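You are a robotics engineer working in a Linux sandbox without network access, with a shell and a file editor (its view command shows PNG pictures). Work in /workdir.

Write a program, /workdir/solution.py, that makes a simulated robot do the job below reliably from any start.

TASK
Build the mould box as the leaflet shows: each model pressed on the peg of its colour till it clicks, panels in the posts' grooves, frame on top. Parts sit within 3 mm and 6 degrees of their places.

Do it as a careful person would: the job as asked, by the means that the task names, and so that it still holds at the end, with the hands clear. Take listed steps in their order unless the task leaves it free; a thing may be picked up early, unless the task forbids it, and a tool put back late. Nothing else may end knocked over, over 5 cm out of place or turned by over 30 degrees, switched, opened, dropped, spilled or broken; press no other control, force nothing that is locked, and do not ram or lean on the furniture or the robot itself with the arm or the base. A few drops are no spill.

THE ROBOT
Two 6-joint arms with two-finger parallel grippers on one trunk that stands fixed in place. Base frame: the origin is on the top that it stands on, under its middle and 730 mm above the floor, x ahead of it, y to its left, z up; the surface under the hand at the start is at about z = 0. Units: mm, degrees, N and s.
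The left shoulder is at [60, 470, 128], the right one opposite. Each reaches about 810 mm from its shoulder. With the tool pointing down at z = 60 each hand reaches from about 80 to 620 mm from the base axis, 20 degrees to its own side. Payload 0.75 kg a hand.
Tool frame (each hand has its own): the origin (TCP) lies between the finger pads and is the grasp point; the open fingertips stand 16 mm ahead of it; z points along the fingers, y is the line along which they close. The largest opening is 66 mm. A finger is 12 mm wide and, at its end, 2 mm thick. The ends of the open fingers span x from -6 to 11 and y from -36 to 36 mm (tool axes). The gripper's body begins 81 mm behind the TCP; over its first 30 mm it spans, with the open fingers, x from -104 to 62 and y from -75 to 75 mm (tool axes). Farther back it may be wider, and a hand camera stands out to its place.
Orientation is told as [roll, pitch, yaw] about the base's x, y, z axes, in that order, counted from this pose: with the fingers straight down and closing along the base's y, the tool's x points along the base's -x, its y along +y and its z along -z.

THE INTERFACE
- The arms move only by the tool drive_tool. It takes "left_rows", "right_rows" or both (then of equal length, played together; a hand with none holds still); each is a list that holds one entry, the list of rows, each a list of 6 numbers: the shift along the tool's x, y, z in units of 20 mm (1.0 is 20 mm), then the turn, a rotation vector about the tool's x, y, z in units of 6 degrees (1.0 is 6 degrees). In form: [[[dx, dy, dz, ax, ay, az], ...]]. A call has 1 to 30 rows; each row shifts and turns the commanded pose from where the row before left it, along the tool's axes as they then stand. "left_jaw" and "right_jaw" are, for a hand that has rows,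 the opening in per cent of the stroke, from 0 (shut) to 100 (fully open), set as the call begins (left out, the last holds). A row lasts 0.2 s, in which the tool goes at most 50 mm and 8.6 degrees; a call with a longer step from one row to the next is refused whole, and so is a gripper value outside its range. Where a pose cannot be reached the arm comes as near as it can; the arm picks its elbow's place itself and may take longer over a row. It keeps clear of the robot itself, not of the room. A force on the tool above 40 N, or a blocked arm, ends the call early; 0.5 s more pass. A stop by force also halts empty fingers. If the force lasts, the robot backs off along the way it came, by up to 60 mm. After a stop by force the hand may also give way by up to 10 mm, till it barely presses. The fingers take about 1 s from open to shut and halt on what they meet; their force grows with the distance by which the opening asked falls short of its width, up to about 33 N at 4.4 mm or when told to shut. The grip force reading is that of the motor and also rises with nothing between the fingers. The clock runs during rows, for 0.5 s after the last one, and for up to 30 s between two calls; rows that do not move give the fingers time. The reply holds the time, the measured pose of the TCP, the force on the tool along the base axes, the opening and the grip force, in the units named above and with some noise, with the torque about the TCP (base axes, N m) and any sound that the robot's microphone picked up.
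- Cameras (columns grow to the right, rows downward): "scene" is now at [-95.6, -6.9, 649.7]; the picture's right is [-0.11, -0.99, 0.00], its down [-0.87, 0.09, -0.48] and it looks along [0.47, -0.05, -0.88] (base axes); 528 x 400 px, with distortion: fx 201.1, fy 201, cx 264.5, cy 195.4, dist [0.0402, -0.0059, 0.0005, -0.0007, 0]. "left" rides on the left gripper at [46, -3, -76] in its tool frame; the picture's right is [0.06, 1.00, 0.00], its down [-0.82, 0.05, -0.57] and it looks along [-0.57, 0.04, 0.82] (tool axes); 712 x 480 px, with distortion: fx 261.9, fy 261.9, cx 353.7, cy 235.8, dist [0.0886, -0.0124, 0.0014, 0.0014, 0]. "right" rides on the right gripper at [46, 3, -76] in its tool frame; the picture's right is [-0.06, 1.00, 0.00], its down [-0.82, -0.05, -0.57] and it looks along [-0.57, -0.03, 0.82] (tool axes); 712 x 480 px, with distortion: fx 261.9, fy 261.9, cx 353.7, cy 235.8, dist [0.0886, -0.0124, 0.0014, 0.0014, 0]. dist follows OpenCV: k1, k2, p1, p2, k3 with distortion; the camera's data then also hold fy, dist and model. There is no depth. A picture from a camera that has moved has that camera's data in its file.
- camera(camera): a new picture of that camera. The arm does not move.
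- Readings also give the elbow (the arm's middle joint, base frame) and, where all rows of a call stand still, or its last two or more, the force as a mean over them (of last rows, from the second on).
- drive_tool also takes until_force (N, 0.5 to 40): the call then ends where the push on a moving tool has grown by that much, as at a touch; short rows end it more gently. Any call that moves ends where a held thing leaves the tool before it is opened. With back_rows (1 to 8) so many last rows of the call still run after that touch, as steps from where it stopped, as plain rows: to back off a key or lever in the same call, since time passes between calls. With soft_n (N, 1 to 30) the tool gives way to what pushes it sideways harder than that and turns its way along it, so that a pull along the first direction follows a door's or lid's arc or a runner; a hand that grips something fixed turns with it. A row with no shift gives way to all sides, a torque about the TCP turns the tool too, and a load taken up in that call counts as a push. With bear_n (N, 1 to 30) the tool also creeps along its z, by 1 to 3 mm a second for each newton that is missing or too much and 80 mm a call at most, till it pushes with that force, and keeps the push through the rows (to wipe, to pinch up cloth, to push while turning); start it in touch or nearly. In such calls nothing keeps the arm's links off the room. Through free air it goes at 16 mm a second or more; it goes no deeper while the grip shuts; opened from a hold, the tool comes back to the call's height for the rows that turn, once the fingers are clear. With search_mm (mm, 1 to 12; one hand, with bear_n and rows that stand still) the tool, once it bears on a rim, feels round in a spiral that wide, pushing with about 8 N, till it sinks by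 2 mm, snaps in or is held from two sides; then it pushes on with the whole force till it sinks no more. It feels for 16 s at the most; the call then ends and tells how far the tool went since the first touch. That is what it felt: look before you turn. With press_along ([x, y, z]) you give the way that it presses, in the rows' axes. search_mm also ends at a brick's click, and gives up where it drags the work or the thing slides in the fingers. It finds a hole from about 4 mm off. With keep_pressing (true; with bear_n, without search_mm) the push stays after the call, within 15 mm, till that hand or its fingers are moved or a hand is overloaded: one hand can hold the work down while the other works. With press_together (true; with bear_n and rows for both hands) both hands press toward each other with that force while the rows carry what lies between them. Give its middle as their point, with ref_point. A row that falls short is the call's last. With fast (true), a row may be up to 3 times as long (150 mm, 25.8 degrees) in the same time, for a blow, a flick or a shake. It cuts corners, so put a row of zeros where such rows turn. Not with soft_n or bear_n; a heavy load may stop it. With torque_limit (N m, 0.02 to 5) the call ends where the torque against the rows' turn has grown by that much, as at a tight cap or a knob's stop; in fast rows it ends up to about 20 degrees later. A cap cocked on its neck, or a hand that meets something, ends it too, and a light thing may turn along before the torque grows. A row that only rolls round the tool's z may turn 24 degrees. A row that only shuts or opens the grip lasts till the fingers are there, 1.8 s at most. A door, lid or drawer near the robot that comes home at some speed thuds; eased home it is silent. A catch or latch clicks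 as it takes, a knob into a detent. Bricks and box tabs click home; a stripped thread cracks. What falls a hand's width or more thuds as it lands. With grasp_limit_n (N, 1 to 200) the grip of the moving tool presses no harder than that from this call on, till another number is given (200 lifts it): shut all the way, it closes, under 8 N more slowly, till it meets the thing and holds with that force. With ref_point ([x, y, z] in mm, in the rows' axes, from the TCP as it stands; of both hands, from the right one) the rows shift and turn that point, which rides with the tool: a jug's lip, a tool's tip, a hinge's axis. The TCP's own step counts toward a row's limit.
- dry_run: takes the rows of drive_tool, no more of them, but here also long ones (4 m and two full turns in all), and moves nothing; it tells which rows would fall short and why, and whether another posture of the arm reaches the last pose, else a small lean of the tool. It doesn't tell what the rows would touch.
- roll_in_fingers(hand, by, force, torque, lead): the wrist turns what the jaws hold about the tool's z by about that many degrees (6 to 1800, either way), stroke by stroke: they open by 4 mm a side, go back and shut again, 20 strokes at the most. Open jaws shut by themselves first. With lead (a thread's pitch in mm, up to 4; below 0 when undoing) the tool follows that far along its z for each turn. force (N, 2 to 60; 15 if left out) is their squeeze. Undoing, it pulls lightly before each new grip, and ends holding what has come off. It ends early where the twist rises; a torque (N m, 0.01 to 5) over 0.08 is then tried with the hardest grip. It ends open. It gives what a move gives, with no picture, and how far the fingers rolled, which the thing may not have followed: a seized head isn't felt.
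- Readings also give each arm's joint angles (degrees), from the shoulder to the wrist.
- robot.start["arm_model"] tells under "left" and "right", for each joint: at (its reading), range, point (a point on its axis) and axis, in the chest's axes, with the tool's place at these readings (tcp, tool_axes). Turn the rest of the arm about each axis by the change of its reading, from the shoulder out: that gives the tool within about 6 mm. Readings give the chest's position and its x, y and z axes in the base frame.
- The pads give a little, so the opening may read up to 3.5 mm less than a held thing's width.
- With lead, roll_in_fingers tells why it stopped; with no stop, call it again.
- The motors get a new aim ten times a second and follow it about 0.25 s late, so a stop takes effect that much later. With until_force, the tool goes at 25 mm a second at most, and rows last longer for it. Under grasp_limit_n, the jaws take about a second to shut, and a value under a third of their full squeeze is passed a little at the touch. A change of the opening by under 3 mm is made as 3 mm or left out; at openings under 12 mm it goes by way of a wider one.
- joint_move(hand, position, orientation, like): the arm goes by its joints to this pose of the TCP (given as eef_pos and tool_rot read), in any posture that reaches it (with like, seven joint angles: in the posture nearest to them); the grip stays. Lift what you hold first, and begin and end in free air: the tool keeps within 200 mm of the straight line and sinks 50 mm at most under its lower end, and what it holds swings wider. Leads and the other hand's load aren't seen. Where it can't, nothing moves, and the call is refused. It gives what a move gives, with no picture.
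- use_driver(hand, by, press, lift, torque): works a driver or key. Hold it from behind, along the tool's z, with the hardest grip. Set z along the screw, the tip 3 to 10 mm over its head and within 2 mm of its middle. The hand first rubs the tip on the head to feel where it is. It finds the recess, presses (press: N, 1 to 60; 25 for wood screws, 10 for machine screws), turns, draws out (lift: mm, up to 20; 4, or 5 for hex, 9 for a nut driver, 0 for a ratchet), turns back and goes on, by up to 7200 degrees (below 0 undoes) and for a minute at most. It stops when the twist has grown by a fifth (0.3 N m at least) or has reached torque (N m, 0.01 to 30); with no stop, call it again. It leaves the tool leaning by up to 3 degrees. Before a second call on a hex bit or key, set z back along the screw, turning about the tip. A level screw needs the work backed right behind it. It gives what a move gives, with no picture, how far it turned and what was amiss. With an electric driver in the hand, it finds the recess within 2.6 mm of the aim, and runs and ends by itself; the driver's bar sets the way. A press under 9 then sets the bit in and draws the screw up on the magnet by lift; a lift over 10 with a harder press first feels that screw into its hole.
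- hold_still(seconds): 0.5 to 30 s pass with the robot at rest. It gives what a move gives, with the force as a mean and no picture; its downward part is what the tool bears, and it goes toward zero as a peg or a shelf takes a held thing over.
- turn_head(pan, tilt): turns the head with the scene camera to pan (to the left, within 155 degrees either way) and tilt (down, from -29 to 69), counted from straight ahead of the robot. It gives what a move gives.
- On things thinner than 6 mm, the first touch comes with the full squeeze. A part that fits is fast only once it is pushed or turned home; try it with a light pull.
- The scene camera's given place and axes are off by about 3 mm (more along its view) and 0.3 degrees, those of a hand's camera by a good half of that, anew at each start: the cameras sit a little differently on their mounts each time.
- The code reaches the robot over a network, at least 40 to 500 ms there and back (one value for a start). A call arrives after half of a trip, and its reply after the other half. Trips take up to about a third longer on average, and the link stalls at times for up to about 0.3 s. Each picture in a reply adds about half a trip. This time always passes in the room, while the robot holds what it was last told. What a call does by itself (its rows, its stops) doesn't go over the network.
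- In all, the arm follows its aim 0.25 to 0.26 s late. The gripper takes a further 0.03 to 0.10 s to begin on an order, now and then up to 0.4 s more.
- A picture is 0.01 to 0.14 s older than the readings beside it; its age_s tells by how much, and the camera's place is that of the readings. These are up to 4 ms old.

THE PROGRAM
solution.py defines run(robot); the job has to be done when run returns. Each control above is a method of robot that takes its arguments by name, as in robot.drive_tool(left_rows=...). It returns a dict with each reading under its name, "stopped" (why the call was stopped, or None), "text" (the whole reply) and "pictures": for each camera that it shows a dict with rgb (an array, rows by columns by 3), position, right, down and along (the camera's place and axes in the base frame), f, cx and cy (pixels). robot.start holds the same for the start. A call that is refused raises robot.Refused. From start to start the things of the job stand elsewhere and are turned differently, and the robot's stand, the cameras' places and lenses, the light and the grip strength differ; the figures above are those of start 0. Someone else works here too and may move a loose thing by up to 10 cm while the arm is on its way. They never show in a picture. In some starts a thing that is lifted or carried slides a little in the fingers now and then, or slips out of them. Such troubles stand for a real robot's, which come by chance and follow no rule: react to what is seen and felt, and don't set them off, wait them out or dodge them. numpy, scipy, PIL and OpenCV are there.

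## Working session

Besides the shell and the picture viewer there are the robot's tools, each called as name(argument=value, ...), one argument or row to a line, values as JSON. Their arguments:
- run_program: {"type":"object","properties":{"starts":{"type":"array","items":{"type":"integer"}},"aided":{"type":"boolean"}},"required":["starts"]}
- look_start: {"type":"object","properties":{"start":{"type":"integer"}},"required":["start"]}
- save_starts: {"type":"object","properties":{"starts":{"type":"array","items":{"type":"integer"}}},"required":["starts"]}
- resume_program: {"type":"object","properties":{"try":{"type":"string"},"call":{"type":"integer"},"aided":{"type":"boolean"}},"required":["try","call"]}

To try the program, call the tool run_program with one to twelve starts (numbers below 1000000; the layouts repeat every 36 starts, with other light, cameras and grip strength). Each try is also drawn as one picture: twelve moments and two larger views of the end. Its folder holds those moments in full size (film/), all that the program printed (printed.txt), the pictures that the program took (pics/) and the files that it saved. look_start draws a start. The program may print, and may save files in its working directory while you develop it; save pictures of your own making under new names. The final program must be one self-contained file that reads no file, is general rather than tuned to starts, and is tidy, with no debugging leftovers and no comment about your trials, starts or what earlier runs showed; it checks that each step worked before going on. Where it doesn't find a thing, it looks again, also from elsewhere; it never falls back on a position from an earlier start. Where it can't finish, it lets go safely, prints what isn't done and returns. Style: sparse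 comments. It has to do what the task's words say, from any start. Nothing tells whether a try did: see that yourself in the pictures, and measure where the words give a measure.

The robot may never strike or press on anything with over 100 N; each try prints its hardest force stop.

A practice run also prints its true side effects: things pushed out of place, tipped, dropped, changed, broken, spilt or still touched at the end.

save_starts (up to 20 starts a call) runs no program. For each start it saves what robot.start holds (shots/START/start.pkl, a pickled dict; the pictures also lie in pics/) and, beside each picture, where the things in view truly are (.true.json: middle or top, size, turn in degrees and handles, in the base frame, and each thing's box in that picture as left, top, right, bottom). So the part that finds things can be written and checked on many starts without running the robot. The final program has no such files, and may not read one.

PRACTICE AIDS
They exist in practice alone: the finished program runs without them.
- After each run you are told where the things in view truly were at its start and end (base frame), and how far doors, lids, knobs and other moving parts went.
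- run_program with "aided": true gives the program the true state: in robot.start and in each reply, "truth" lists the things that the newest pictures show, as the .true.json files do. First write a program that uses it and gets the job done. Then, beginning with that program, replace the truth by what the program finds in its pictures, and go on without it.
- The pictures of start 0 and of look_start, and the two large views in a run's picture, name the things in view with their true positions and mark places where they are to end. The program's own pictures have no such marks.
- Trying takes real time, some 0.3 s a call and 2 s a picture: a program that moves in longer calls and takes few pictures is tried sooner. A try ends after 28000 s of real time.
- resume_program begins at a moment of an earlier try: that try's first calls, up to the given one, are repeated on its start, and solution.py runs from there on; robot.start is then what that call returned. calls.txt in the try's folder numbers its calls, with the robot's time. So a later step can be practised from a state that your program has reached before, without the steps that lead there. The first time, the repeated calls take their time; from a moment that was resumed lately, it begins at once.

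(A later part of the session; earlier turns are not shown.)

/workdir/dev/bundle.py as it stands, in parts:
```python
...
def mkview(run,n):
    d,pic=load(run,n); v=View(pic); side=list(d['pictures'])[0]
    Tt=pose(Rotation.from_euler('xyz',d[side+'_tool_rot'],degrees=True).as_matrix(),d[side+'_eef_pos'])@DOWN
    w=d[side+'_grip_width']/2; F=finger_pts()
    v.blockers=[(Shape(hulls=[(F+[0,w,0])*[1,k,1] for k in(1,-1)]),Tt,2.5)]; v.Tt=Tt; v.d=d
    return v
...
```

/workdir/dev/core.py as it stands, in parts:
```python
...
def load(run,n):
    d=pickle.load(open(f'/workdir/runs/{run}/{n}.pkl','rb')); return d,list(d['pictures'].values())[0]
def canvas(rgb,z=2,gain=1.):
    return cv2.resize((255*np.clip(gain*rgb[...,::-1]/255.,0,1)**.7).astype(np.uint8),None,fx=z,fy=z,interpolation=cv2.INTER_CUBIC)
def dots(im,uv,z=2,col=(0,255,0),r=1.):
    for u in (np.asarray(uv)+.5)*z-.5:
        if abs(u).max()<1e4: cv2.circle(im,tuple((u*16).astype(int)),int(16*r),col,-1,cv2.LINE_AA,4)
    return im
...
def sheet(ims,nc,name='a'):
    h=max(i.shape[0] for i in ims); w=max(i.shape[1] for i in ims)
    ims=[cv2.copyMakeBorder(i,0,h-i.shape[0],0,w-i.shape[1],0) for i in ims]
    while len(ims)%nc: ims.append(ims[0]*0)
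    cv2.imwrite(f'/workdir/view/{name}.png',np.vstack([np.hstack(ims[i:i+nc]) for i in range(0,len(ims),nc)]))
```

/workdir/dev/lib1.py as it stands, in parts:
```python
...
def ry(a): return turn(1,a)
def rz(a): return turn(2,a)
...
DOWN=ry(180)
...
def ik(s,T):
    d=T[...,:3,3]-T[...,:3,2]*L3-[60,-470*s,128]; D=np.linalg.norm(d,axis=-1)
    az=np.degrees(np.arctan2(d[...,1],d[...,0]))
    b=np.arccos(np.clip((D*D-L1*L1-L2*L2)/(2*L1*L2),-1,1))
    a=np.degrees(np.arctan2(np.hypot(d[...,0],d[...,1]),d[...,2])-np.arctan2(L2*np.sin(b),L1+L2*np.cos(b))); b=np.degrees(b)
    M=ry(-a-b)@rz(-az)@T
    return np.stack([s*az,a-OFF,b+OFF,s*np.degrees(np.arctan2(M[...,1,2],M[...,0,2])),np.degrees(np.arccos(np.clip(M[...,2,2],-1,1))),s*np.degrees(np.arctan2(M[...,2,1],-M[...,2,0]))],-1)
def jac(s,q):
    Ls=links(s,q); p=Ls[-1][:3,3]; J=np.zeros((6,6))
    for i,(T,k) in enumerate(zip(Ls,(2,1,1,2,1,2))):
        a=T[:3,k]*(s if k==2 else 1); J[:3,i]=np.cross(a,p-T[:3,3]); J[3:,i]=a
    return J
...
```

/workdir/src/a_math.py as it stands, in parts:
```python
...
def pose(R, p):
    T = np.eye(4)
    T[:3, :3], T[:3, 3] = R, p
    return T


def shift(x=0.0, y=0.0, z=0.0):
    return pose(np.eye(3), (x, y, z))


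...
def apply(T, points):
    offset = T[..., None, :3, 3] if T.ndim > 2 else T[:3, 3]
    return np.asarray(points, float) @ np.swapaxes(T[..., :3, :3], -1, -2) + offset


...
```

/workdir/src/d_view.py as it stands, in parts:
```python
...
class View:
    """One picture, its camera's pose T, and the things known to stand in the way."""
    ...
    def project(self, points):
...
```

View /workdir/view/a.png

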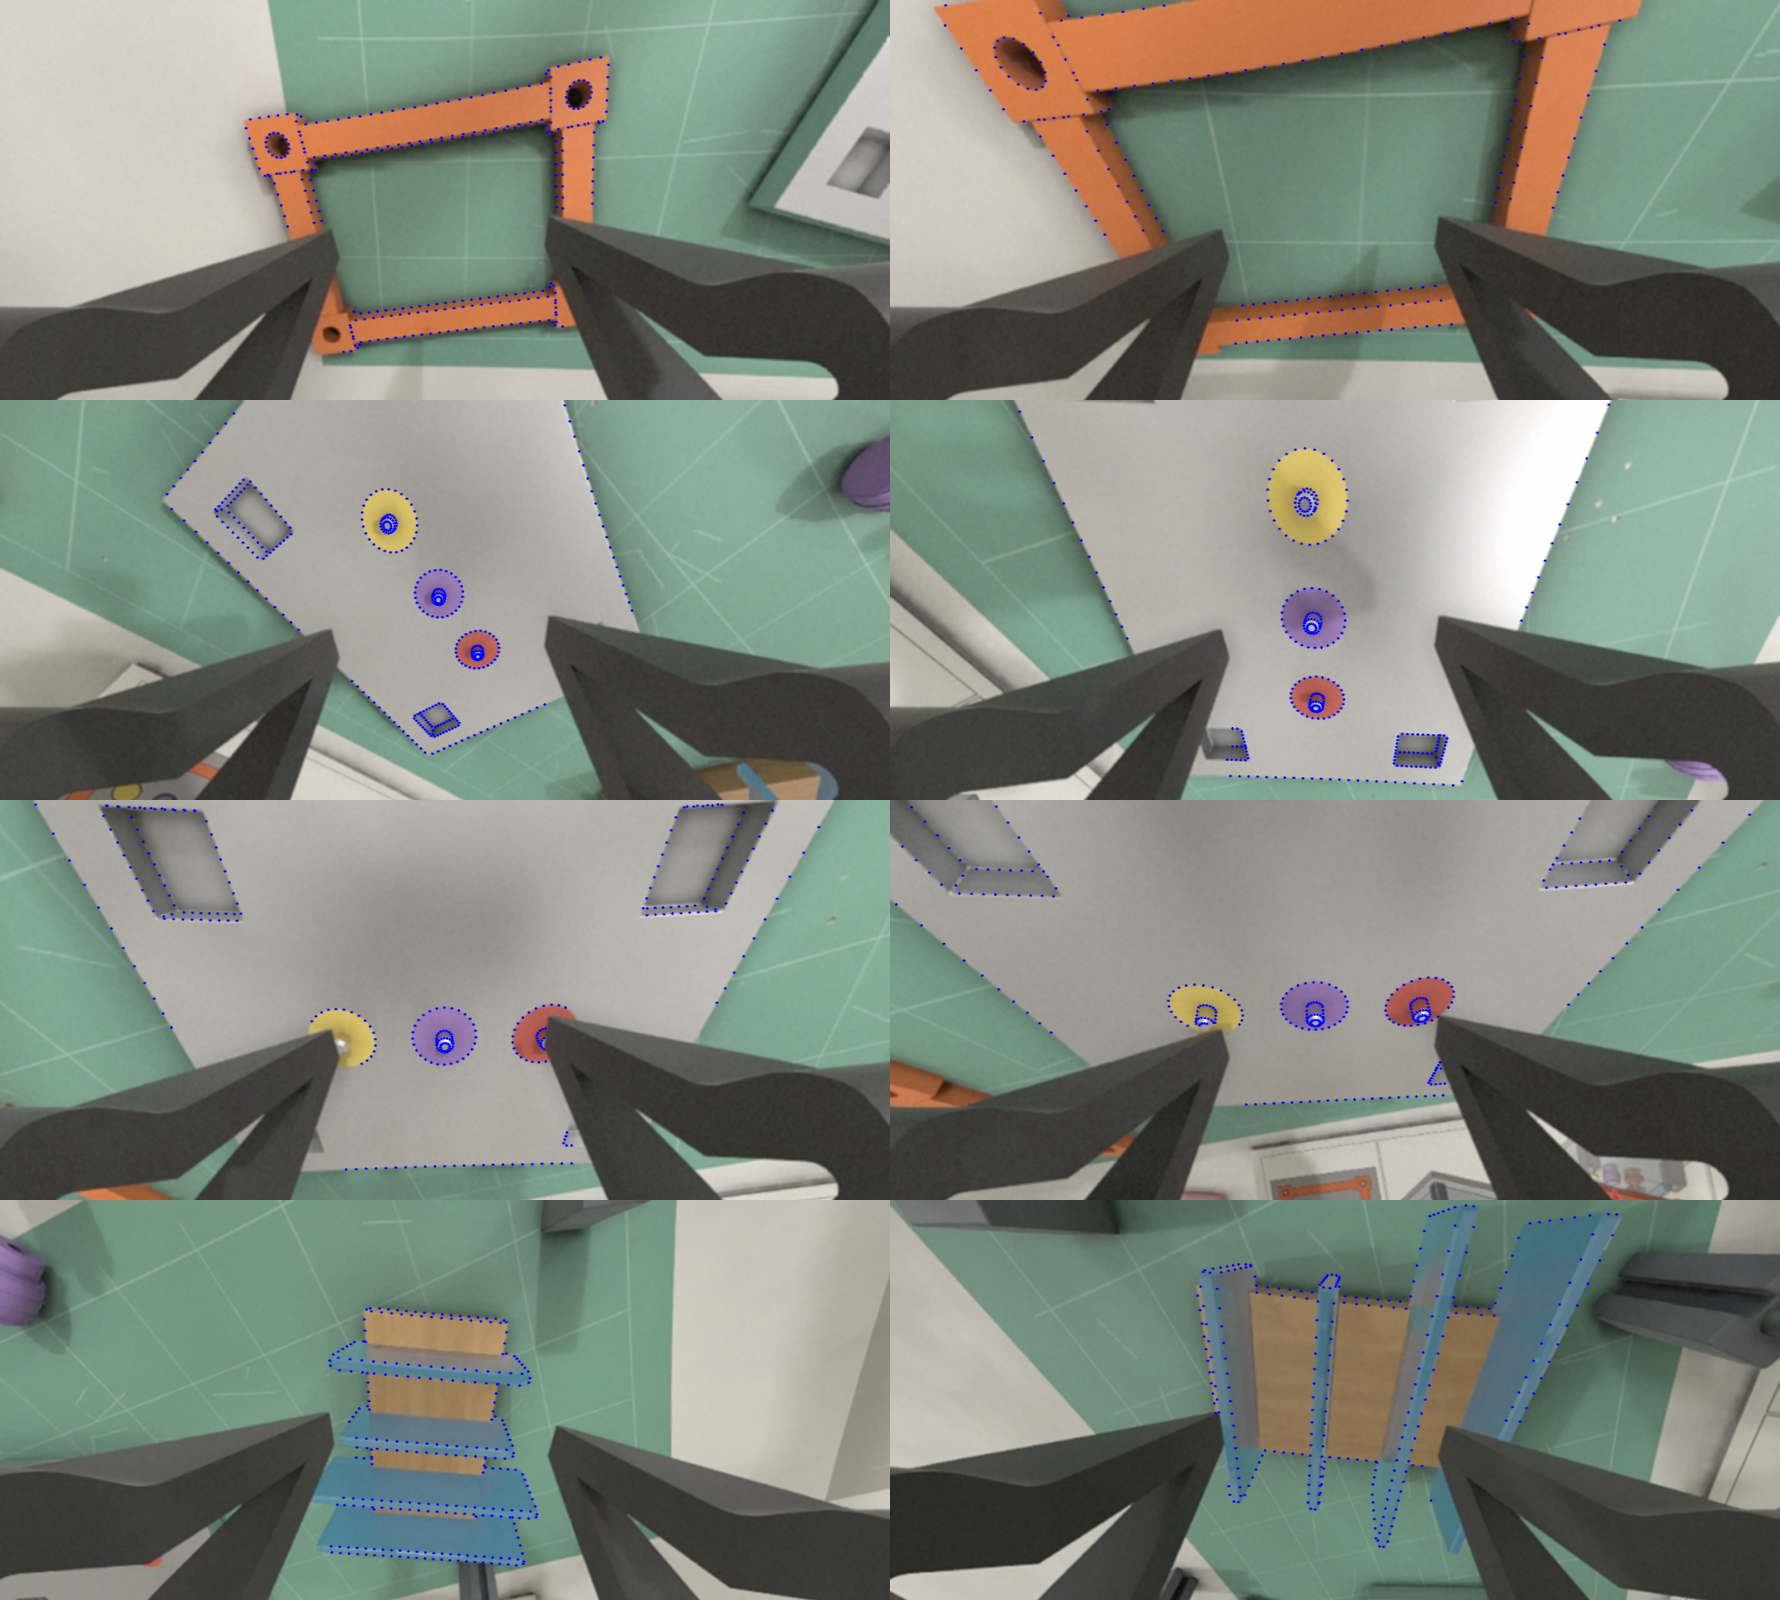

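```bash
cd /workdir; cat > dev/ggrip.py <<'E'
from bundle import *
F=np.array([(-4,0,16),(5,0,16),(-4,2,16),(5,2,16),(-36,2.5,-60),(-36,22,-55),(19,2,-34),(19,16,-34),(26,2.5,-44),(26,20,-44),(28,3,-55),(28,22,-55),(-36,22,-81),(22,22,-81),(22,3,-81),(-36,3,-81)],float)
def wire(im,v,T,P,z,col):
    h=ConvexHull(P); uv=v.project(apply(T,P))
    for s in h.simplices:
        for a,b in((0,1),(1,2),(2,0)):
            dots(im,v.project(apply(T,np.linspace(P[s[a]],P[s[b]],25))),z,col,.6)
ims=[]
for n in('fr100','fr20'):
    v=mkview('006_start0',n); im=canvas(v.rgb,1.3); w=v.d['right_grip_width']/2
    for k in(1,-1): wire(im,v,v.Tt,(F+[0,w,0])*[1,k,1],1.3,(0,255,0))
    ims.append(im)
log=pickle.load(open('/workdir/runs/008_start16/gripR.pkl','rb')); print(type(log),len(log))
for n in('grip0','grip1'):
    d,pic=load('008_start16',n); v=View(pic); print(d['right_eef_pos'],d['right_tool_rot'],d['right_grip_width'],v.T[:3,3])
    Tt=pose(Rotation.from_euler('xyz',d['right_tool_rot'],degrees=True).as_matrix(),d['right_eef_pos'])@DOWN
    im=canvas(v.rgb,3.2,1.5); w=d['right_grip_width']/2
    for k in(1,-1): wire(im,v,Tt,(F+[0,w,0])*[1,k,1],3.2,(0,255,0))
    ims.append(im[int(235*3.2):,int(260*3.2):int(550*3.2)])
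sheet(ims,2)
E
cd dev; python3 ggrip.py
```

```text
<class 'dict'> 27
[300.4, -60.9, 192.9] [-0.5, 0.4, 0.0] 66.0 [288.2 197.4 171.6]
[300.4, -60.9, 192.9] [-0.5, 0.4, 0.0] 66.0 [288.  197.9 171.7]
```

View /workdir/view/a.png

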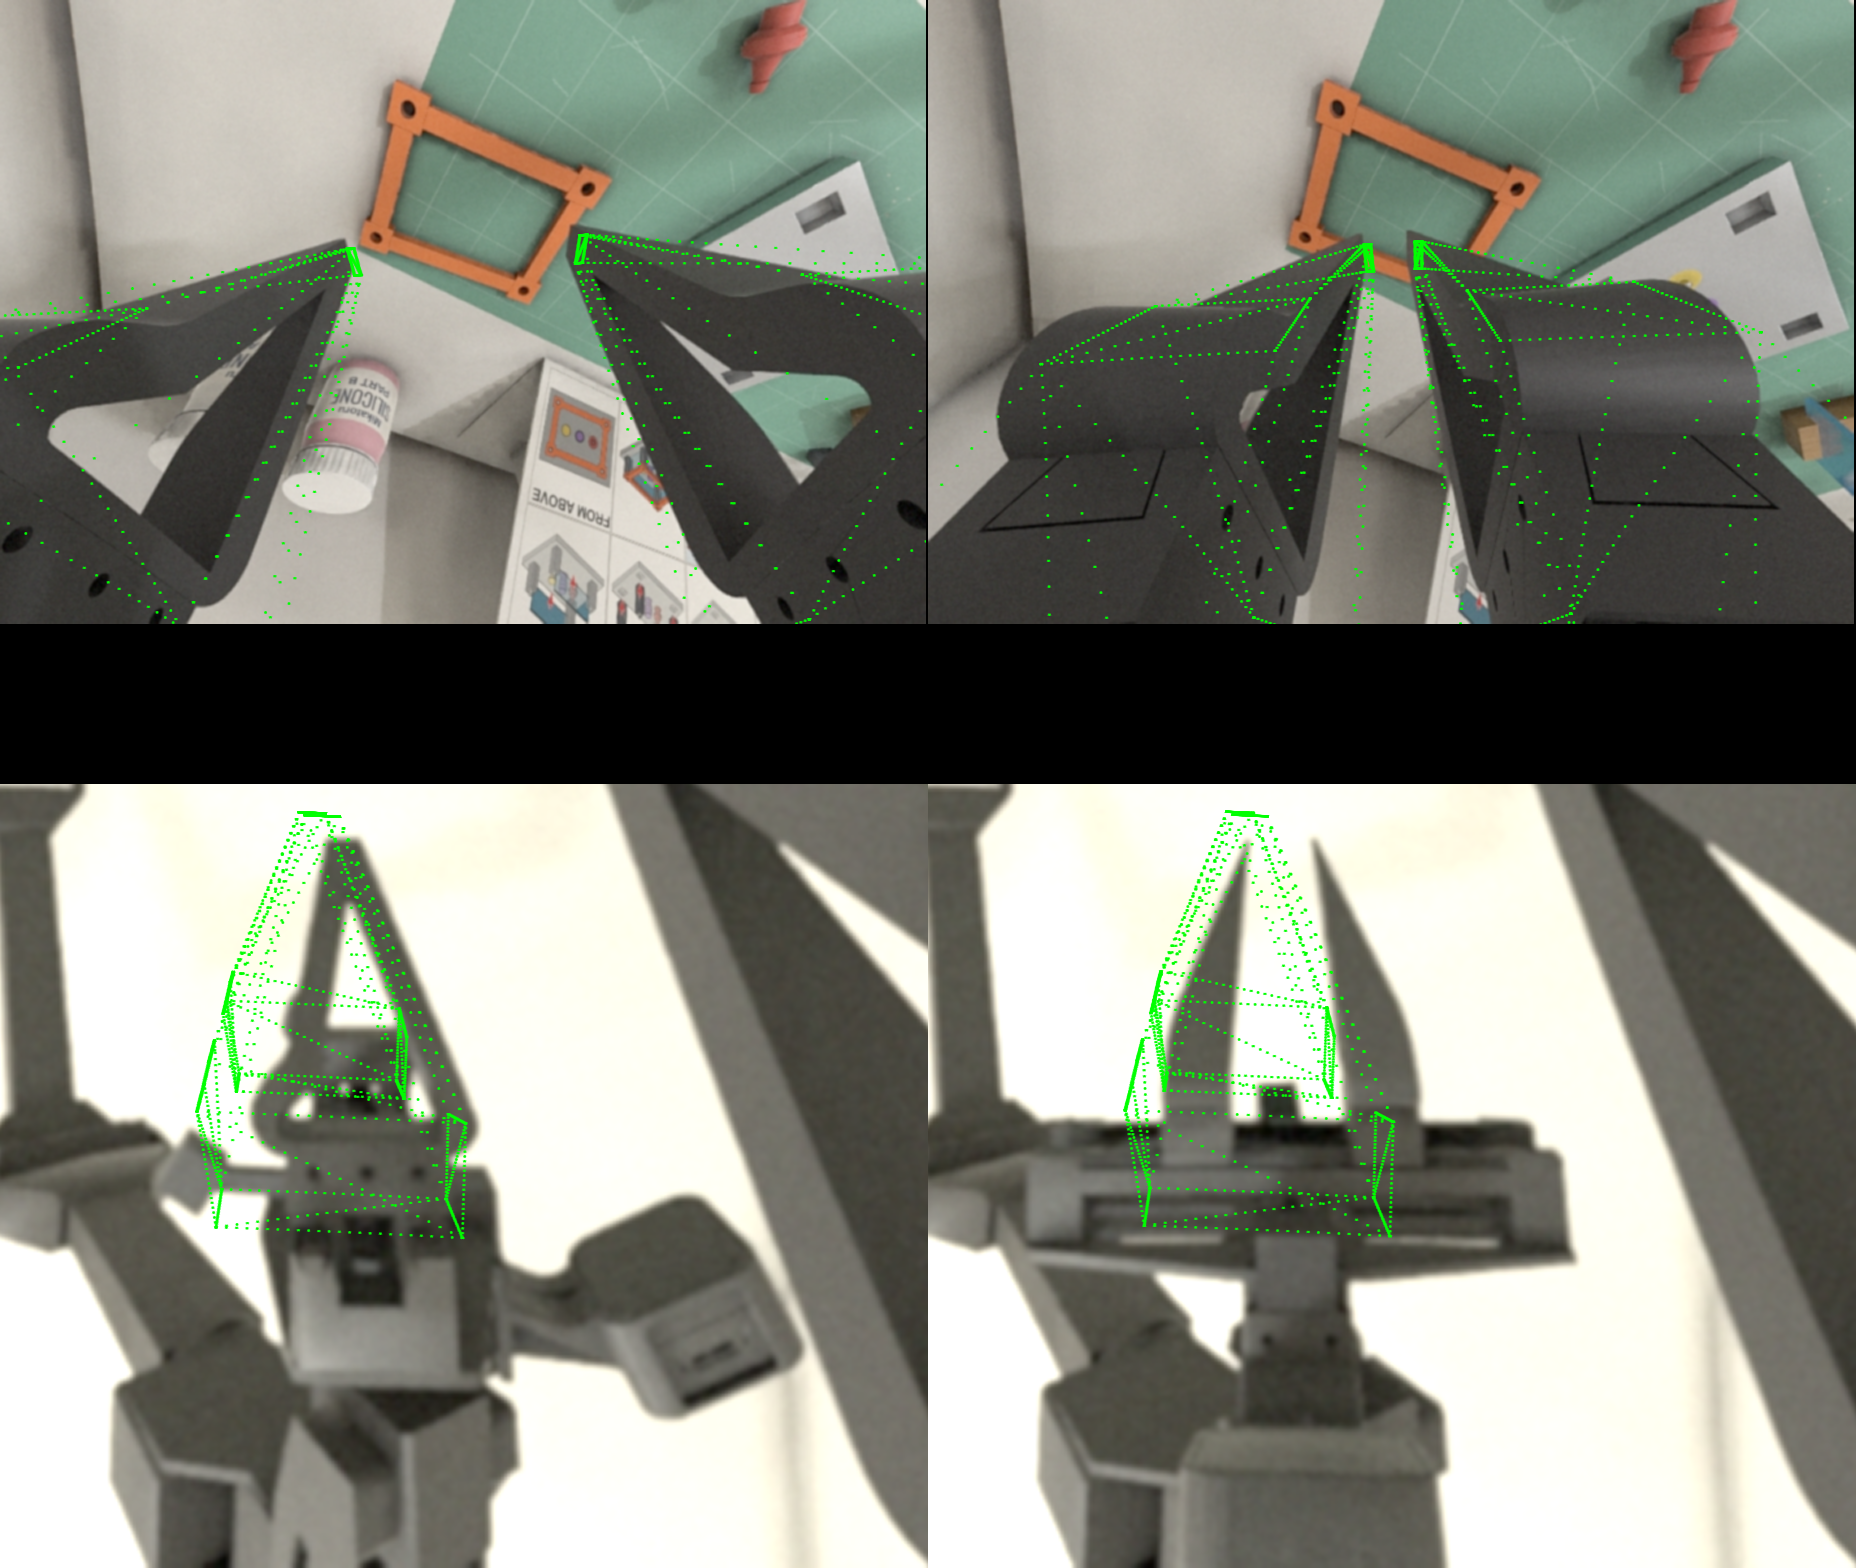

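```bash
cd /workdir; df -h /workdir | tail -1; du -sh runs; cat > dev/scn.py <<'E'
from core import *
def start(s):
    d=pickle.load(open(f'/workdir/shots/{s}/start.pkl','rb')); t=json.load(open(f'/workdir/shots/{s}/pics/000_scene.true.json'))['things']
    return d,t
if __name__=='__main__':
    for lean in(18,22,26):
        acc=[]
        for s in range(36):
            d,t=start(s); v=View(d['pictures']['scene']); L=[x for x in t if 'leaflet' in x['name']][0]
            T=shift(*L['centre'][:2])@rz(L['yaw']+90)@shift(-96)@ry(lean)
            u,w=np.meshgrid(np.arange(240,-240,-1.),np.arange(330,-30,-1.))
            uv=v.project(apply(T,np.c_[0*u.ravel(),u.ravel(),w.ravel()])).reshape(*u.shape,2).astype(np.float32)
            im=cv2.remap(d['pictures']['scene']['rgb'].astype(np.float32),uv,None,cv2.INTER_CUBIC); im[im.max(2)<60]=np.nan; acc.append(im/np.nanpercentile(im,80)*200)
        m=np.nan_to_num(np.nanmedian(acc,0)); cv2.imwrite(f'/tmp/l{lean}.png',m[...,::-1])
    sheet([cv2.resize(cv2.imread(f'/tmp/l{l}.png'),None,fx=1.25,fy=1.25) for l in(18,22,26)],3)
    st={}
    for s in range(36):
        d,t=start(s); v=View(d['pictures']['scene']); h=cv2.cvtColor(v.rgb/255,cv2.COLOR_RGB2HSV)
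        white=np.median(v.rgb[tuple(np.round(v.project(np.array([[x,y,0.] for x in(-60,-20,20,60) for y in(-250,-200,-150,150,200,250)]))).astype(int).T[::-1])],0); st.setdefault('white',[]).append(white)
        for x in t:
            p=np.array(x['centre'],float)
            if 'frame' in x['name']: p=apply(shift(*p)@rz(x['yaw']),[0,50,4])
            if 'base' in x['name']: p=apply(shift(*p)@rz(x['yaw']),[0,50,3])
            if 'block' in x['name']: p=apply(shift(*p)@rz(x['yaw']),[0,-66,9])
            u=np.round(v.project(p)).astype(int)
            if 0<=u[0]<528 and 0<=u[1]<400:
                c=h[u[1],u[0]]*[1,100,100/white.max()*255]
                if 'buoy' in x['name']: c[0]=(c[0]+180)%360-180
                st.setdefault(x['name'],[]).append(c)
    for k,a in st.items(): print(k,len(a),*np.percentile(a,[3,10,50,90,97],axis=0).T.round())
E
cd dev; python3 scn.py 2>/dev/null
```

```text
/dev/vda        252G  2.1G   80G   3% /
445M	runs
white 36 [141. 143. 156. 172. 180.] [136. 141. 156. 169. 171.] [126. 132. 148. 156. 164.]
mould base 36 [ 35.  38.  51. 101. 154.] [ 2.  3.  7. 13. 17.] [60. 62. 65. 68. 68.]
corner post 144 [ 41.  61. 177. 208. 222.] [ 2.  3.  8. 14. 15.] [17. 21. 33. 40. 44.]
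short side panel 72 [172. 190. 199. 203. 204.] [10. 16. 43. 52. 53.] [44. 45. 50. 56. 57.]
long side panel 72 [192. 196. 200. 203. 205.] [31. 36. 48. 55. 57.] [45. 48. 53. 57. 59.]
tie frame 36 [18. 18. 20. 22. 24.] [64. 65. 73. 76. 78.] [66. 69. 84. 90. 92.]
model buoy 36 [ 4.  5.  7. 11. 13.] [54. 57. 62. 68. 69.] [44. 53. 70. 84. 85.]
model cask 36 [263. 265. 271. 280. 290.] [30. 33. 38. 41. 42.] [55. 59. 72. 87. 90.]
model capstan 36 [44. 45. 47. 50. 50.] [52. 55. 60. 64. 66.] [63. 67. 76. 91. 93.]
mould box leaflet 36 [ 35.  38.  46.  66. 100.] [ 2.  6. 12. 18. 22.] [ 17.  23.  82.  98. 100.]
slotted block 35 [31. 31. 33. 35. 35.] [47. 48. 51. 57. 59.] [56. 61. 74. 80. 82.]
silicone tub 30 [  1.   2.  29. 355. 356.] [ 7.  9. 21. 30. 32.] [12. 16. 27. 78. 90.]
model paint pot 5 [111. 137. 214. 221. 224.] [ 4.  5.  9. 38. 49.] [22. 22. 29. 49. 54.]
lamp mast 2 [43. 45. 51. 57. 58.] [12. 13. 18. 23. 24.] [67. 68. 74. 80. 81.]
```

View /workdir/view/a.png

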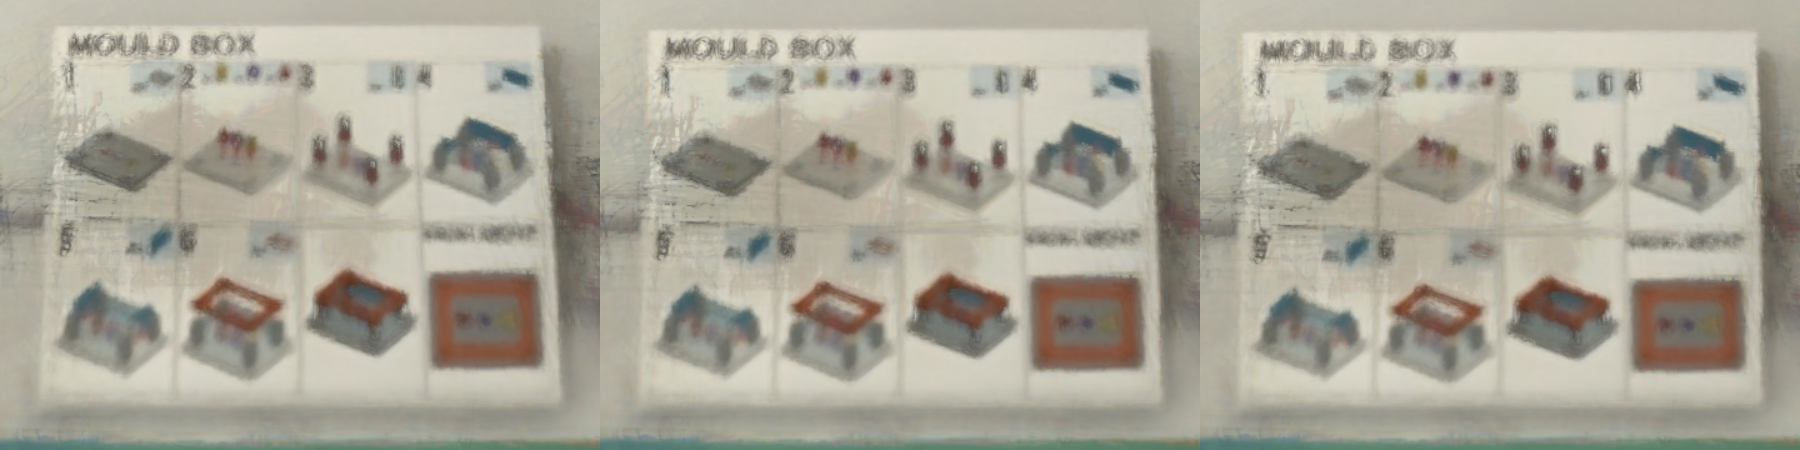

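```bash
cd /workdir; cat runs/010_start0/solution.py | sed -n '/^def run/,$p'; cat dev/noise.py; python3 - <<'E'
import sys; sys.path.insert(0,'dev')
from lib1 import *
L=pickle.load(open('runs/010_start0/log.pkl','rb'))
print(len(L)); import itertools
print([(k,len(list(g))) for k,g in itertools.groupby(e['tag'] for e in L)])
print(L[5]['r']['text'])
E
```

```text
def run(robot):
    _watchdog(500)
    L,A=Arm(robot,'left'),Arm(robot,'right')
    th=robot.start['truth']; B=[t for t in th if t['name']=='mould base'][0]
    st={295:0,326:3,310:16}[int(B['centre'][0])]
    def sync(T):
        r=robot.joint_move(hand=A.side,position=[float(x) for x in T[:3,3]],orientation=[float(x) for x in Rot.from_matrix((T@DOWN)[:3,:3]).as_euler('xyz',degrees=True)])
        A.read(r); A.C=T
    L.go(tool((250,330,200),-30))
    sync(A.T)
    A.go(tool((300,-60,140),20,-15),hold=10)
    try:
      if st==0:
        for i in range(12): A.play([A.C],tag='zero')
        for i in range(15): A.play([shift(z=-.01)@A.C],tag='z.01')
        for i in range(15): A.play([shift(z=-.1)@A.C],tag='z.1')
        for i in range(15): A.play([shift(z=-.5)@A.C],tag='z.5')
        for i in range(15): A.play([shift(z=-2)@A.C],tag='z2')
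      if st==3:
        for i in range(15): A.play([shift(z=-.4*k)@A.C for k in range(1,6)],tag='5x.4')
        for i in range(15): A.play([shift(z=-2)@A.C]*4,tag='2+3hold')
        for i in range(12): A.play([shift(x=.3)@A.C],tag='x.3')
      if st==16:
        for i in range(12): A.play([shift(z=-2)@A.C],tag='until',until_force=30)
        for i in range(12): A.play([shift(z=-2)@A.C],tag='soft',soft_n=25)
        for i in range(12): A.play([shift(x=.3)@A.C],tag='x.3')
        for i in range(12): A.play([A.C@rz(.1)],tag='rz.1')
        for i in range(12): A.play([A.C],tag='jaw',jaw=100-5*i)
    finally: pickle.dump(LOG,open('log.pkl','wb'))
from lib1 import *
import glob,itertools
np.set_printoptions(precision=1,linewidth=200)
for st in (0,3,16):
    LG=pickle.load(open(sorted(glob.glob(f'runs/*_start{st}/log.pkl'))[-1],'rb'))[2:]
    for tag,g in itertools.groupby(LG,lambda e:e['tag']):
        g=list(g); P=np.array([e['T'][:3,3]-e['C'][:3,3] for e in g]); Q=np.array([ik(1,e['T'])-ik(1,e['C']) for e in g])
        print(st,tag,'step sd pos',np.diff(P,axis=0).std(0).round(2).tolist(),'q',np.diff(Q,axis=0).std(0).round(2).tolist())
        print('   x',P[:,0],'\n   y',P[:,1])
74
[('', 2), ('zero', 12), ('z.01', 15), ('z.1', 15), ('z.5', 15), ('z2', 15)]
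time: 10.4
left_eef_pos: [249.5, 331.8, 196.5]
left_tool_rot: [-0.4, 0.3, -29.7]
left_force: [3.7, -3.9, 1.0]
left_mean force: [3.5, -3.23, 1.27]
left_moment: [0.1, 0.06, 0.04]
left_grip_width: 66.1
left_grasp_force: 0.1
left_joint angles: [35.7, -23.1, 0.0, 119.0, 0.5, 84.4, 6.0]
left_elbow: [8.9, 506.9, 427.0]
right_eef_pos: [300.4, -62.2, 135.1]
right_tool_rot: [-0.1, -14.4, 19.7]
right_force: [0.5, -0.4, 3.1]
right_mean force: [0.17, 0.7, 3.06]
right_moment: [-0.15, 0.1, -0.09]
right_grip_width: 66.1
right_grasp_force: 0.1
right_joint angles: [63.7, 17.0, 0.0, 86.3, -10.9, 66.7, 47.4]
right_elbow: [124.2, -340.0, 396.9]
right joints allow a turn about the tool's z of: [120.0, -220.0]
chest position: [-0.0, 0.0, 128.0]
chest axes: [[1.0, 0.0, 0.0], [0.0, 1.0, 0.0], [0.0, 0.0, 1.0]]
head pan, tilt: [-6.2, 61.6]
```

```bash
cd /workdir; python3 dev/noise.py; python3 - <<'E'
import sys; sys.path.insert(0,'dev')
from lib1 import *
L=pickle.load(open('runs/010_start16/log.pkl','rb'))
for e in L:
    if e['tag'] in('x.3','rz.1','jaw'): print(e['tag'],e['r']['time'],ik(1,e['T'])-ik(1,e['C']),e['r']['right_force'],e['r']['right_grip_width'])
E
```

```text
0 zero step sd pos [0.08, 0.06, 0.08] q [0.02, 0.03, 0.04, 0.04, 0.04, 0.04]
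   x [0.5 0.4 0.5 0.4 0.4 0.4 0.4 0.4 0.3 0.1 0.1 0. ] 
   y [-2.1 -2.2 -2.1 -2.2 -2.2 -2.2 -2.2 -2.2 -2.3 -2.4 -2.4 -2.4]
0 z.01 step sd pos [0.11, 0.06, 0.05] q [0.02, 0.02, 0.03, 0.03, 0.04, 0.04]
   x [ 0.   0.2  0.2  0.2  0.1  0.1  0.1 -0.2 -0.2 -0.2 -0.2 -0.2 -0.2 -0.2  0. ] 
   y [-2.4 -2.3 -2.3 -2.3 -2.4 -2.4 -2.4 -2.4 -2.4 -2.4 -2.4 -2.4 -2.4 -2.4 -2.6]
0 z.1 step sd pos [0.03, 0.07, 0.05] q [0.01, 0.01, 0.02, 0.0, 0.01, 0.03]
   x [-0.1 -0.1 -0.1 -0.1 -0.1 -0.2 -0.2 -0.2 -0.3 -0.3 -0.3 -0.3 -0.3 -0.3 -0.3] 
   y [-2.6 -2.6 -2.5 -2.3 -2.3 -2.3 -2.2 -2.2 -2.1 -2.1 -2.2 -2.2 -2.2 -2.1 -2. ]
0 z.5 step sd pos [0.09, 0.22, 0.27] q [0.01, 0.03, 0.07, 0.01, 0.09, 0.06]
   x [-0.4 -0.4 -0.3 -0.4 -0.5 -0.5 -0.3 -0.3 -0.4 -0.4 -0.4 -0.3 -0.2 -0.2 -0.1] 
   y [-2.  -2.  -1.8 -1.8 -1.4 -1.4 -0.9 -0.9 -0.7 -0.8 -0.9 -0.8 -0.3 -0.4 -0.6]
0 z2 step sd pos [0.25, 0.41, 0.58] q [0.03, 0.1, 0.13, 0.03, 0.11, 0.08]
   x [-0.2 -0.3 -0.1  0.1  0.  -0.2 -0.3 -0.5  0.1  0.1 -0.4 -0.1 -0.2 -0.2 -0.2] 
   y [-0.6 -0.6 -0.2 -0.3  0.3 -0.7 -0.7 -0.3 -0.1  0.1 -0.3  0.1 -0.4 -0.6 -0.6]
3 5x.4 step sd pos [0.36, 0.41, 0.61] q [0.03, 0.09, 0.15, 0.04, 0.12, 0.07]
   x [-1.4 -1.1 -0.8 -0.2 -0.7 -0.5 -0.9 -0.6 -0.5 -1.2 -0.8 -0.5 -0.7 -0.6 -0.6] 
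   y [-1.6 -1.4 -0.5  0.2 -0.4 -0.3 -0.4 -0.2 -0.1 -0.8 -0.7 -0.2  0.   0.   0.2]
3 2+3hold step sd pos [0.19, 0.26, 0.65] q [0.03, 0.1, 0.07, 0.04, 0.08, 0.06]
   x [-0.3 -0.7 -0.7 -0.5 -0.5 -0.3 -0.3 -0.6 -0.5 -0.5 -0.7 -0.4 -0.4 -0.5 -0.4] 
   y [-0.1 -0.4 -0.3  0.2  0.2  0.   0.1  0.1 -0.3  0.1 -0.2  0.  -0.1 -0.4 -0.4]
3 x.3 step sd pos [0.26, 0.19, 0.32] q [0.04, 0.05, 0.05, 0.05, 0.05, 0.08]
   x [-0.7 -1.1 -1.8 -2.  -2.3 -2.1 -2.2 -2.4 -2.3 -2.3 -2.5 -2.3] 
   y [-0.6 -0.7 -0.7 -0.8 -0.9 -1.3 -1.4 -1.4 -1.1 -1.3 -1.3 -1.7]
16 until step sd pos [0.25, 0.37, 0.37] q [0.04, 0.08, 0.13, 0.05, 0.12, 0.09]
   x [ 0.7  0.6  0.3  0.4  0.1  0.   0.4 -0.1 -0.1 -0.1  0.1 -0.2] 
   y [ 0.4  0.1  0.   0.   0.3 -0.2  0.3 -0.5 -0.1  0.  -0.2 -0.2]
16 soft step sd pos [0.32, 0.5, 0.55] q [0.02, 0.1, 0.18, 0.05, 0.12, 0.09]
   x [-0.4 -0.1 -0.7 -0.3 -0.4 -0.2  0.  -0.3 -0.3 -0.3  0.  -0.5] 
   y [-0.3  0.  -0.7  0.  -0.3  0.1  0.2 -0.4 -0.1 -0.4  0.3 -0.3]
16 x.3 step sd pos [0.31, 0.16, 0.27] q [0.04, 0.05, 0.05, 0.03, 0.06, 0.05]
   x [-0.8 -1.1 -1.4 -1.8 -2.1 -2.4 -1.9 -2.2 -2.4 -2.  -2.2 -1.9] 
   y [-0.5 -0.6 -0.7 -0.8 -0.9 -1.  -1.3 -1.3 -1.3 -1.8 -1.7 -2. ]
16 rz.1 step sd pos [0.34, 0.13, 0.12] q [0.02, 0.02, 0.04, 0.11, 0.07, 0.22]
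   x [-1.8 -1.6 -1.5 -1.4 -0.3 -0.3 -0.3 -0.4 -0.5 -0.8 -0.8 -0.7] 
   y [-1.9 -1.8 -1.7 -1.6 -1.2 -1.2 -1.3 -1.3 -1.3 -1.2 -1.3 -1.3]
16 jaw step sd pos [0.38, 0.4, 0.13] q [0.02, 0.02, 0.04, 0.2, 0.1, 0.15]
   x [-0.7 -1.  -0.9 -0.4 -1.  -0.6 -0.4 -0.8 -0.5 -0.2 -0.7 -0.4] 
   y [-1.4 -1.3 -2.4 -2.2 -1.9 -1.9 -2.  -1.4 -1.5 -1.6 -1.5 -1.6]
x.3 30.1 [-0.05  0.33 -0.14  0.36  0.36 -0.21] [-0.4, -0.5, 2.5] 66.0
x.3 31.0 [-0.02  0.31 -0.05  0.35  0.29 -0.16] [-0.4, -1.6, 1.4] 66.0
x.3 31.9 [ 0.01  0.28  0.03  0.34  0.24 -0.11] [-0.2, -0.8, 1.5] 66.0
x.3 32.9 [ 0.04  0.23  0.13  0.34  0.18 -0.17] [-1.1, -1.1, 1.8] 66.0
x.3 33.8 [ 0.07  0.3   0.1   0.34  0.29 -0.13] [-1.6, -4.1, 0.8] 66.0
x.3 34.7 [ 0.1   0.28  0.18  0.33  0.24 -0.09] [-2.2, -3.4, 1.5] 66.0
x.3 35.6 [ 0.06  0.35  0.17  0.25  0.24 -0.08] [-1.6, -4.2, 1.3] 66.0
x.3 36.5 [ 0.09  0.33  0.22  0.24  0.22 -0.04] [-2.8, -2.4, 0.9] 66.0
x.3 37.4 [ 0.12  0.32  0.25  0.23  0.2  -0.01] [-2.5, -2.4, -0.2] 66.0
x.3 38.4 [ 0.04  0.41  0.26  0.25  0.23 -0.07] [-4.0, -6.9, -0.2] 66.0
x.3 39.3 [ 0.07  0.4   0.25  0.24  0.26 -0.04] [-2.2, -4.9, 0.2] 66.0
x.3 40.3 [ 0.04  0.31  0.37  0.18  0.14 -0.12] [-3.6, -6.8, 0.1] 66.0
rz.1 41.2 [ 0.04  0.34  0.33  0.18  0.15 -0.23] [-3.9, -6.7, -0.5] 66.0
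rz.1 42.1 [ 0.03  0.37  0.25  0.17  0.21 -0.25] [-3.2, -6.1, -0.1] 66.0
rz.1 43.1 [-0.01  0.36  0.28  0.25  0.12 -0.43] [-2.2, -6.1, 0.4] 66.0
rz.1 44.0 [-0.02  0.38  0.25  0.25  0.13 -0.54] [-0.7, -0.1, 1.6] 66.0
rz.1 45.0 [-0.02  0.43  0.19 -0.05 -0.03  0.1 ] [0.4, -1.2, 2.6] 66.0
rz.1 45.9 [-0.05  0.48  0.14  0.05  0.04 -0.08] [0.3, -0.6, 1.3] 66.0
rz.1 46.8 [-0.05  0.48  0.17  0.05  0.01 -0.18] [-0.6, -0.6, 1.0] 66.0
rz.1 47.8 [-0.04  0.48  0.2   0.04 -0.02 -0.26] [0.1, 0.0, 2.0] 66.0
rz.1 48.7 [-0.    0.5   0.15 -0.02  0.07 -0.39] [-0.7, -1.0, 1.8] 66.0
rz.1 49.7 [-0.04  0.49  0.19  0.16  0.01 -0.32] [-0.7, -1.2, 1.5] 66.0
rz.1 50.7 [-0.04  0.48  0.23  0.16 -0.02 -0.42] [-1.0, -2.2, 0.4] 66.0
rz.1 51.7 [-0.05  0.49  0.23  0.16 -0.03 -0.53] [-0.6, -0.9, 0.9] 66.0
jaw 52.6 [-0.06  0.48  0.26  0.16 -0.06 -0.53] [-0.6, -1.5, 0.3] 66.0
jaw 53.5 [-0.06  0.52  0.24  0.27 -0.04 -0.29] [-0.8, -1.4, 0.8] 63.0
jaw 54.9 [-0.07  0.52  0.25  0.15  0.23 -0.34] [-3.4, -6.8, -1.1] 59.0
jaw 55.9 [-0.05  0.52  0.26 -0.05  0.11 -0.12] [-0.5, -1.1, 0.9] 56.0
jaw 57.4 [-0.06  0.57  0.2   0.21  0.18 -0.26] [-1.6, -2.4, 1.1] 53.0
jaw 58.3 [-0.07  0.57  0.21  0.1   0.12 -0.11] [-0.3, -2.3, 0.6] 50.0
jaw 59.2 [-0.03  0.58  0.22 -0.07  0.13  0.01] [-2.0, -2.2, 1.0] 46.0
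jaw 60.6 [-0.08  0.64  0.11  0.27  0.14 -0.22] [-2.1, -4.7, -0.1] 43.0
jaw 61.6 [-0.06  0.65  0.11  0.1   0.15 -0.11] [2.1, 1.7, 2.0] 40.0
jaw 63.0 [-0.07  0.64  0.19  0.    0.01 -0.06] [1.0, 1.6, 2.2] 36.0
jaw 64.5 [-0.1   0.66  0.17  0.26  0.05 -0.22] [-0.6, -1.4, 0.7] 33.0
jaw 65.4 [-0.07  0.68  0.17  0.09  0.06 -0.11] [0.4, 2.3, 2.5] 30.0
```

```bash
cd /workdir; python3 - <<'E'
import sys,glob; sys.path.insert(0,'dev')
from lib1 import *
for f in sorted(glob.glob('runs/00[89]*/log.pkl')+glob.glob('runs/010*/log.pkl')):
    L=pickle.load(open(f,'rb')); X=[];Y=[]
    for e in L:
        if 'C' not in e or e['side']!='right' or e['r']['stopped']: continue
        r=e['r']; q=ik(1,e['T']); c=ik(1,e['C']); J=jac(1,q); J[:3]/=1000
        if abs(q-c).max()>12: continue
        X.append(np.radians(q-c)); Y.append(J.T@np.r_[r['right_force'],r['right_moment']])
    X=np.array(X);Y=np.array(Y)
    if len(X)<10: continue
    dX=np.diff(X,axis=0); dY=np.diff(Y,axis=0)
    print(f,len(X),'K',(dX*dY).sum(0)/(dX*dX).sum(0),'corr',np.array([np.corrcoef(dX[:,j],dY[:,j])[0,1] for j in range(6)]),'range',np.degrees(np.ptp(X,axis=0)))
L=pickle.load(open('runs/008_start3/log.pkl','rb'))
for e in L[:70]:
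    if 'C' in e and e['side']=='right':
        r=e['r']; q=ik(1,e['T']); c=ik(1,e['C']); J=jac(1,q); J[:3]/=1000
        if abs(r['right_force'][2])>8: print(e['tag'],e['T'][:3,3],q-c,J.T@np.r_[r['right_force'],r['right_moment']],r['right_force'])
E
```

```text
runs/008_start16/log.pkl 13 K [  13.49  -21.85  258.58   32.06 -184.45    6.53] corr [ 0.23 -0.4   0.96  0.31 -0.86  0.85] range [0.73 1.89 1.85 0.25 1.13 0.96]
runs/008_start3/log.pkl 36 K [ 38.59 304.9  161.06  31.31  -9.86   6.74] corr [ 0.05  0.84  0.71  0.18 -0.37  0.26] range [ 0.13  6.4   6.86  0.25 10.54  0.6 ]Traceback (most recent call last):
  File "<stdin>", line 6, in <module>
KeyError: 'side'
```

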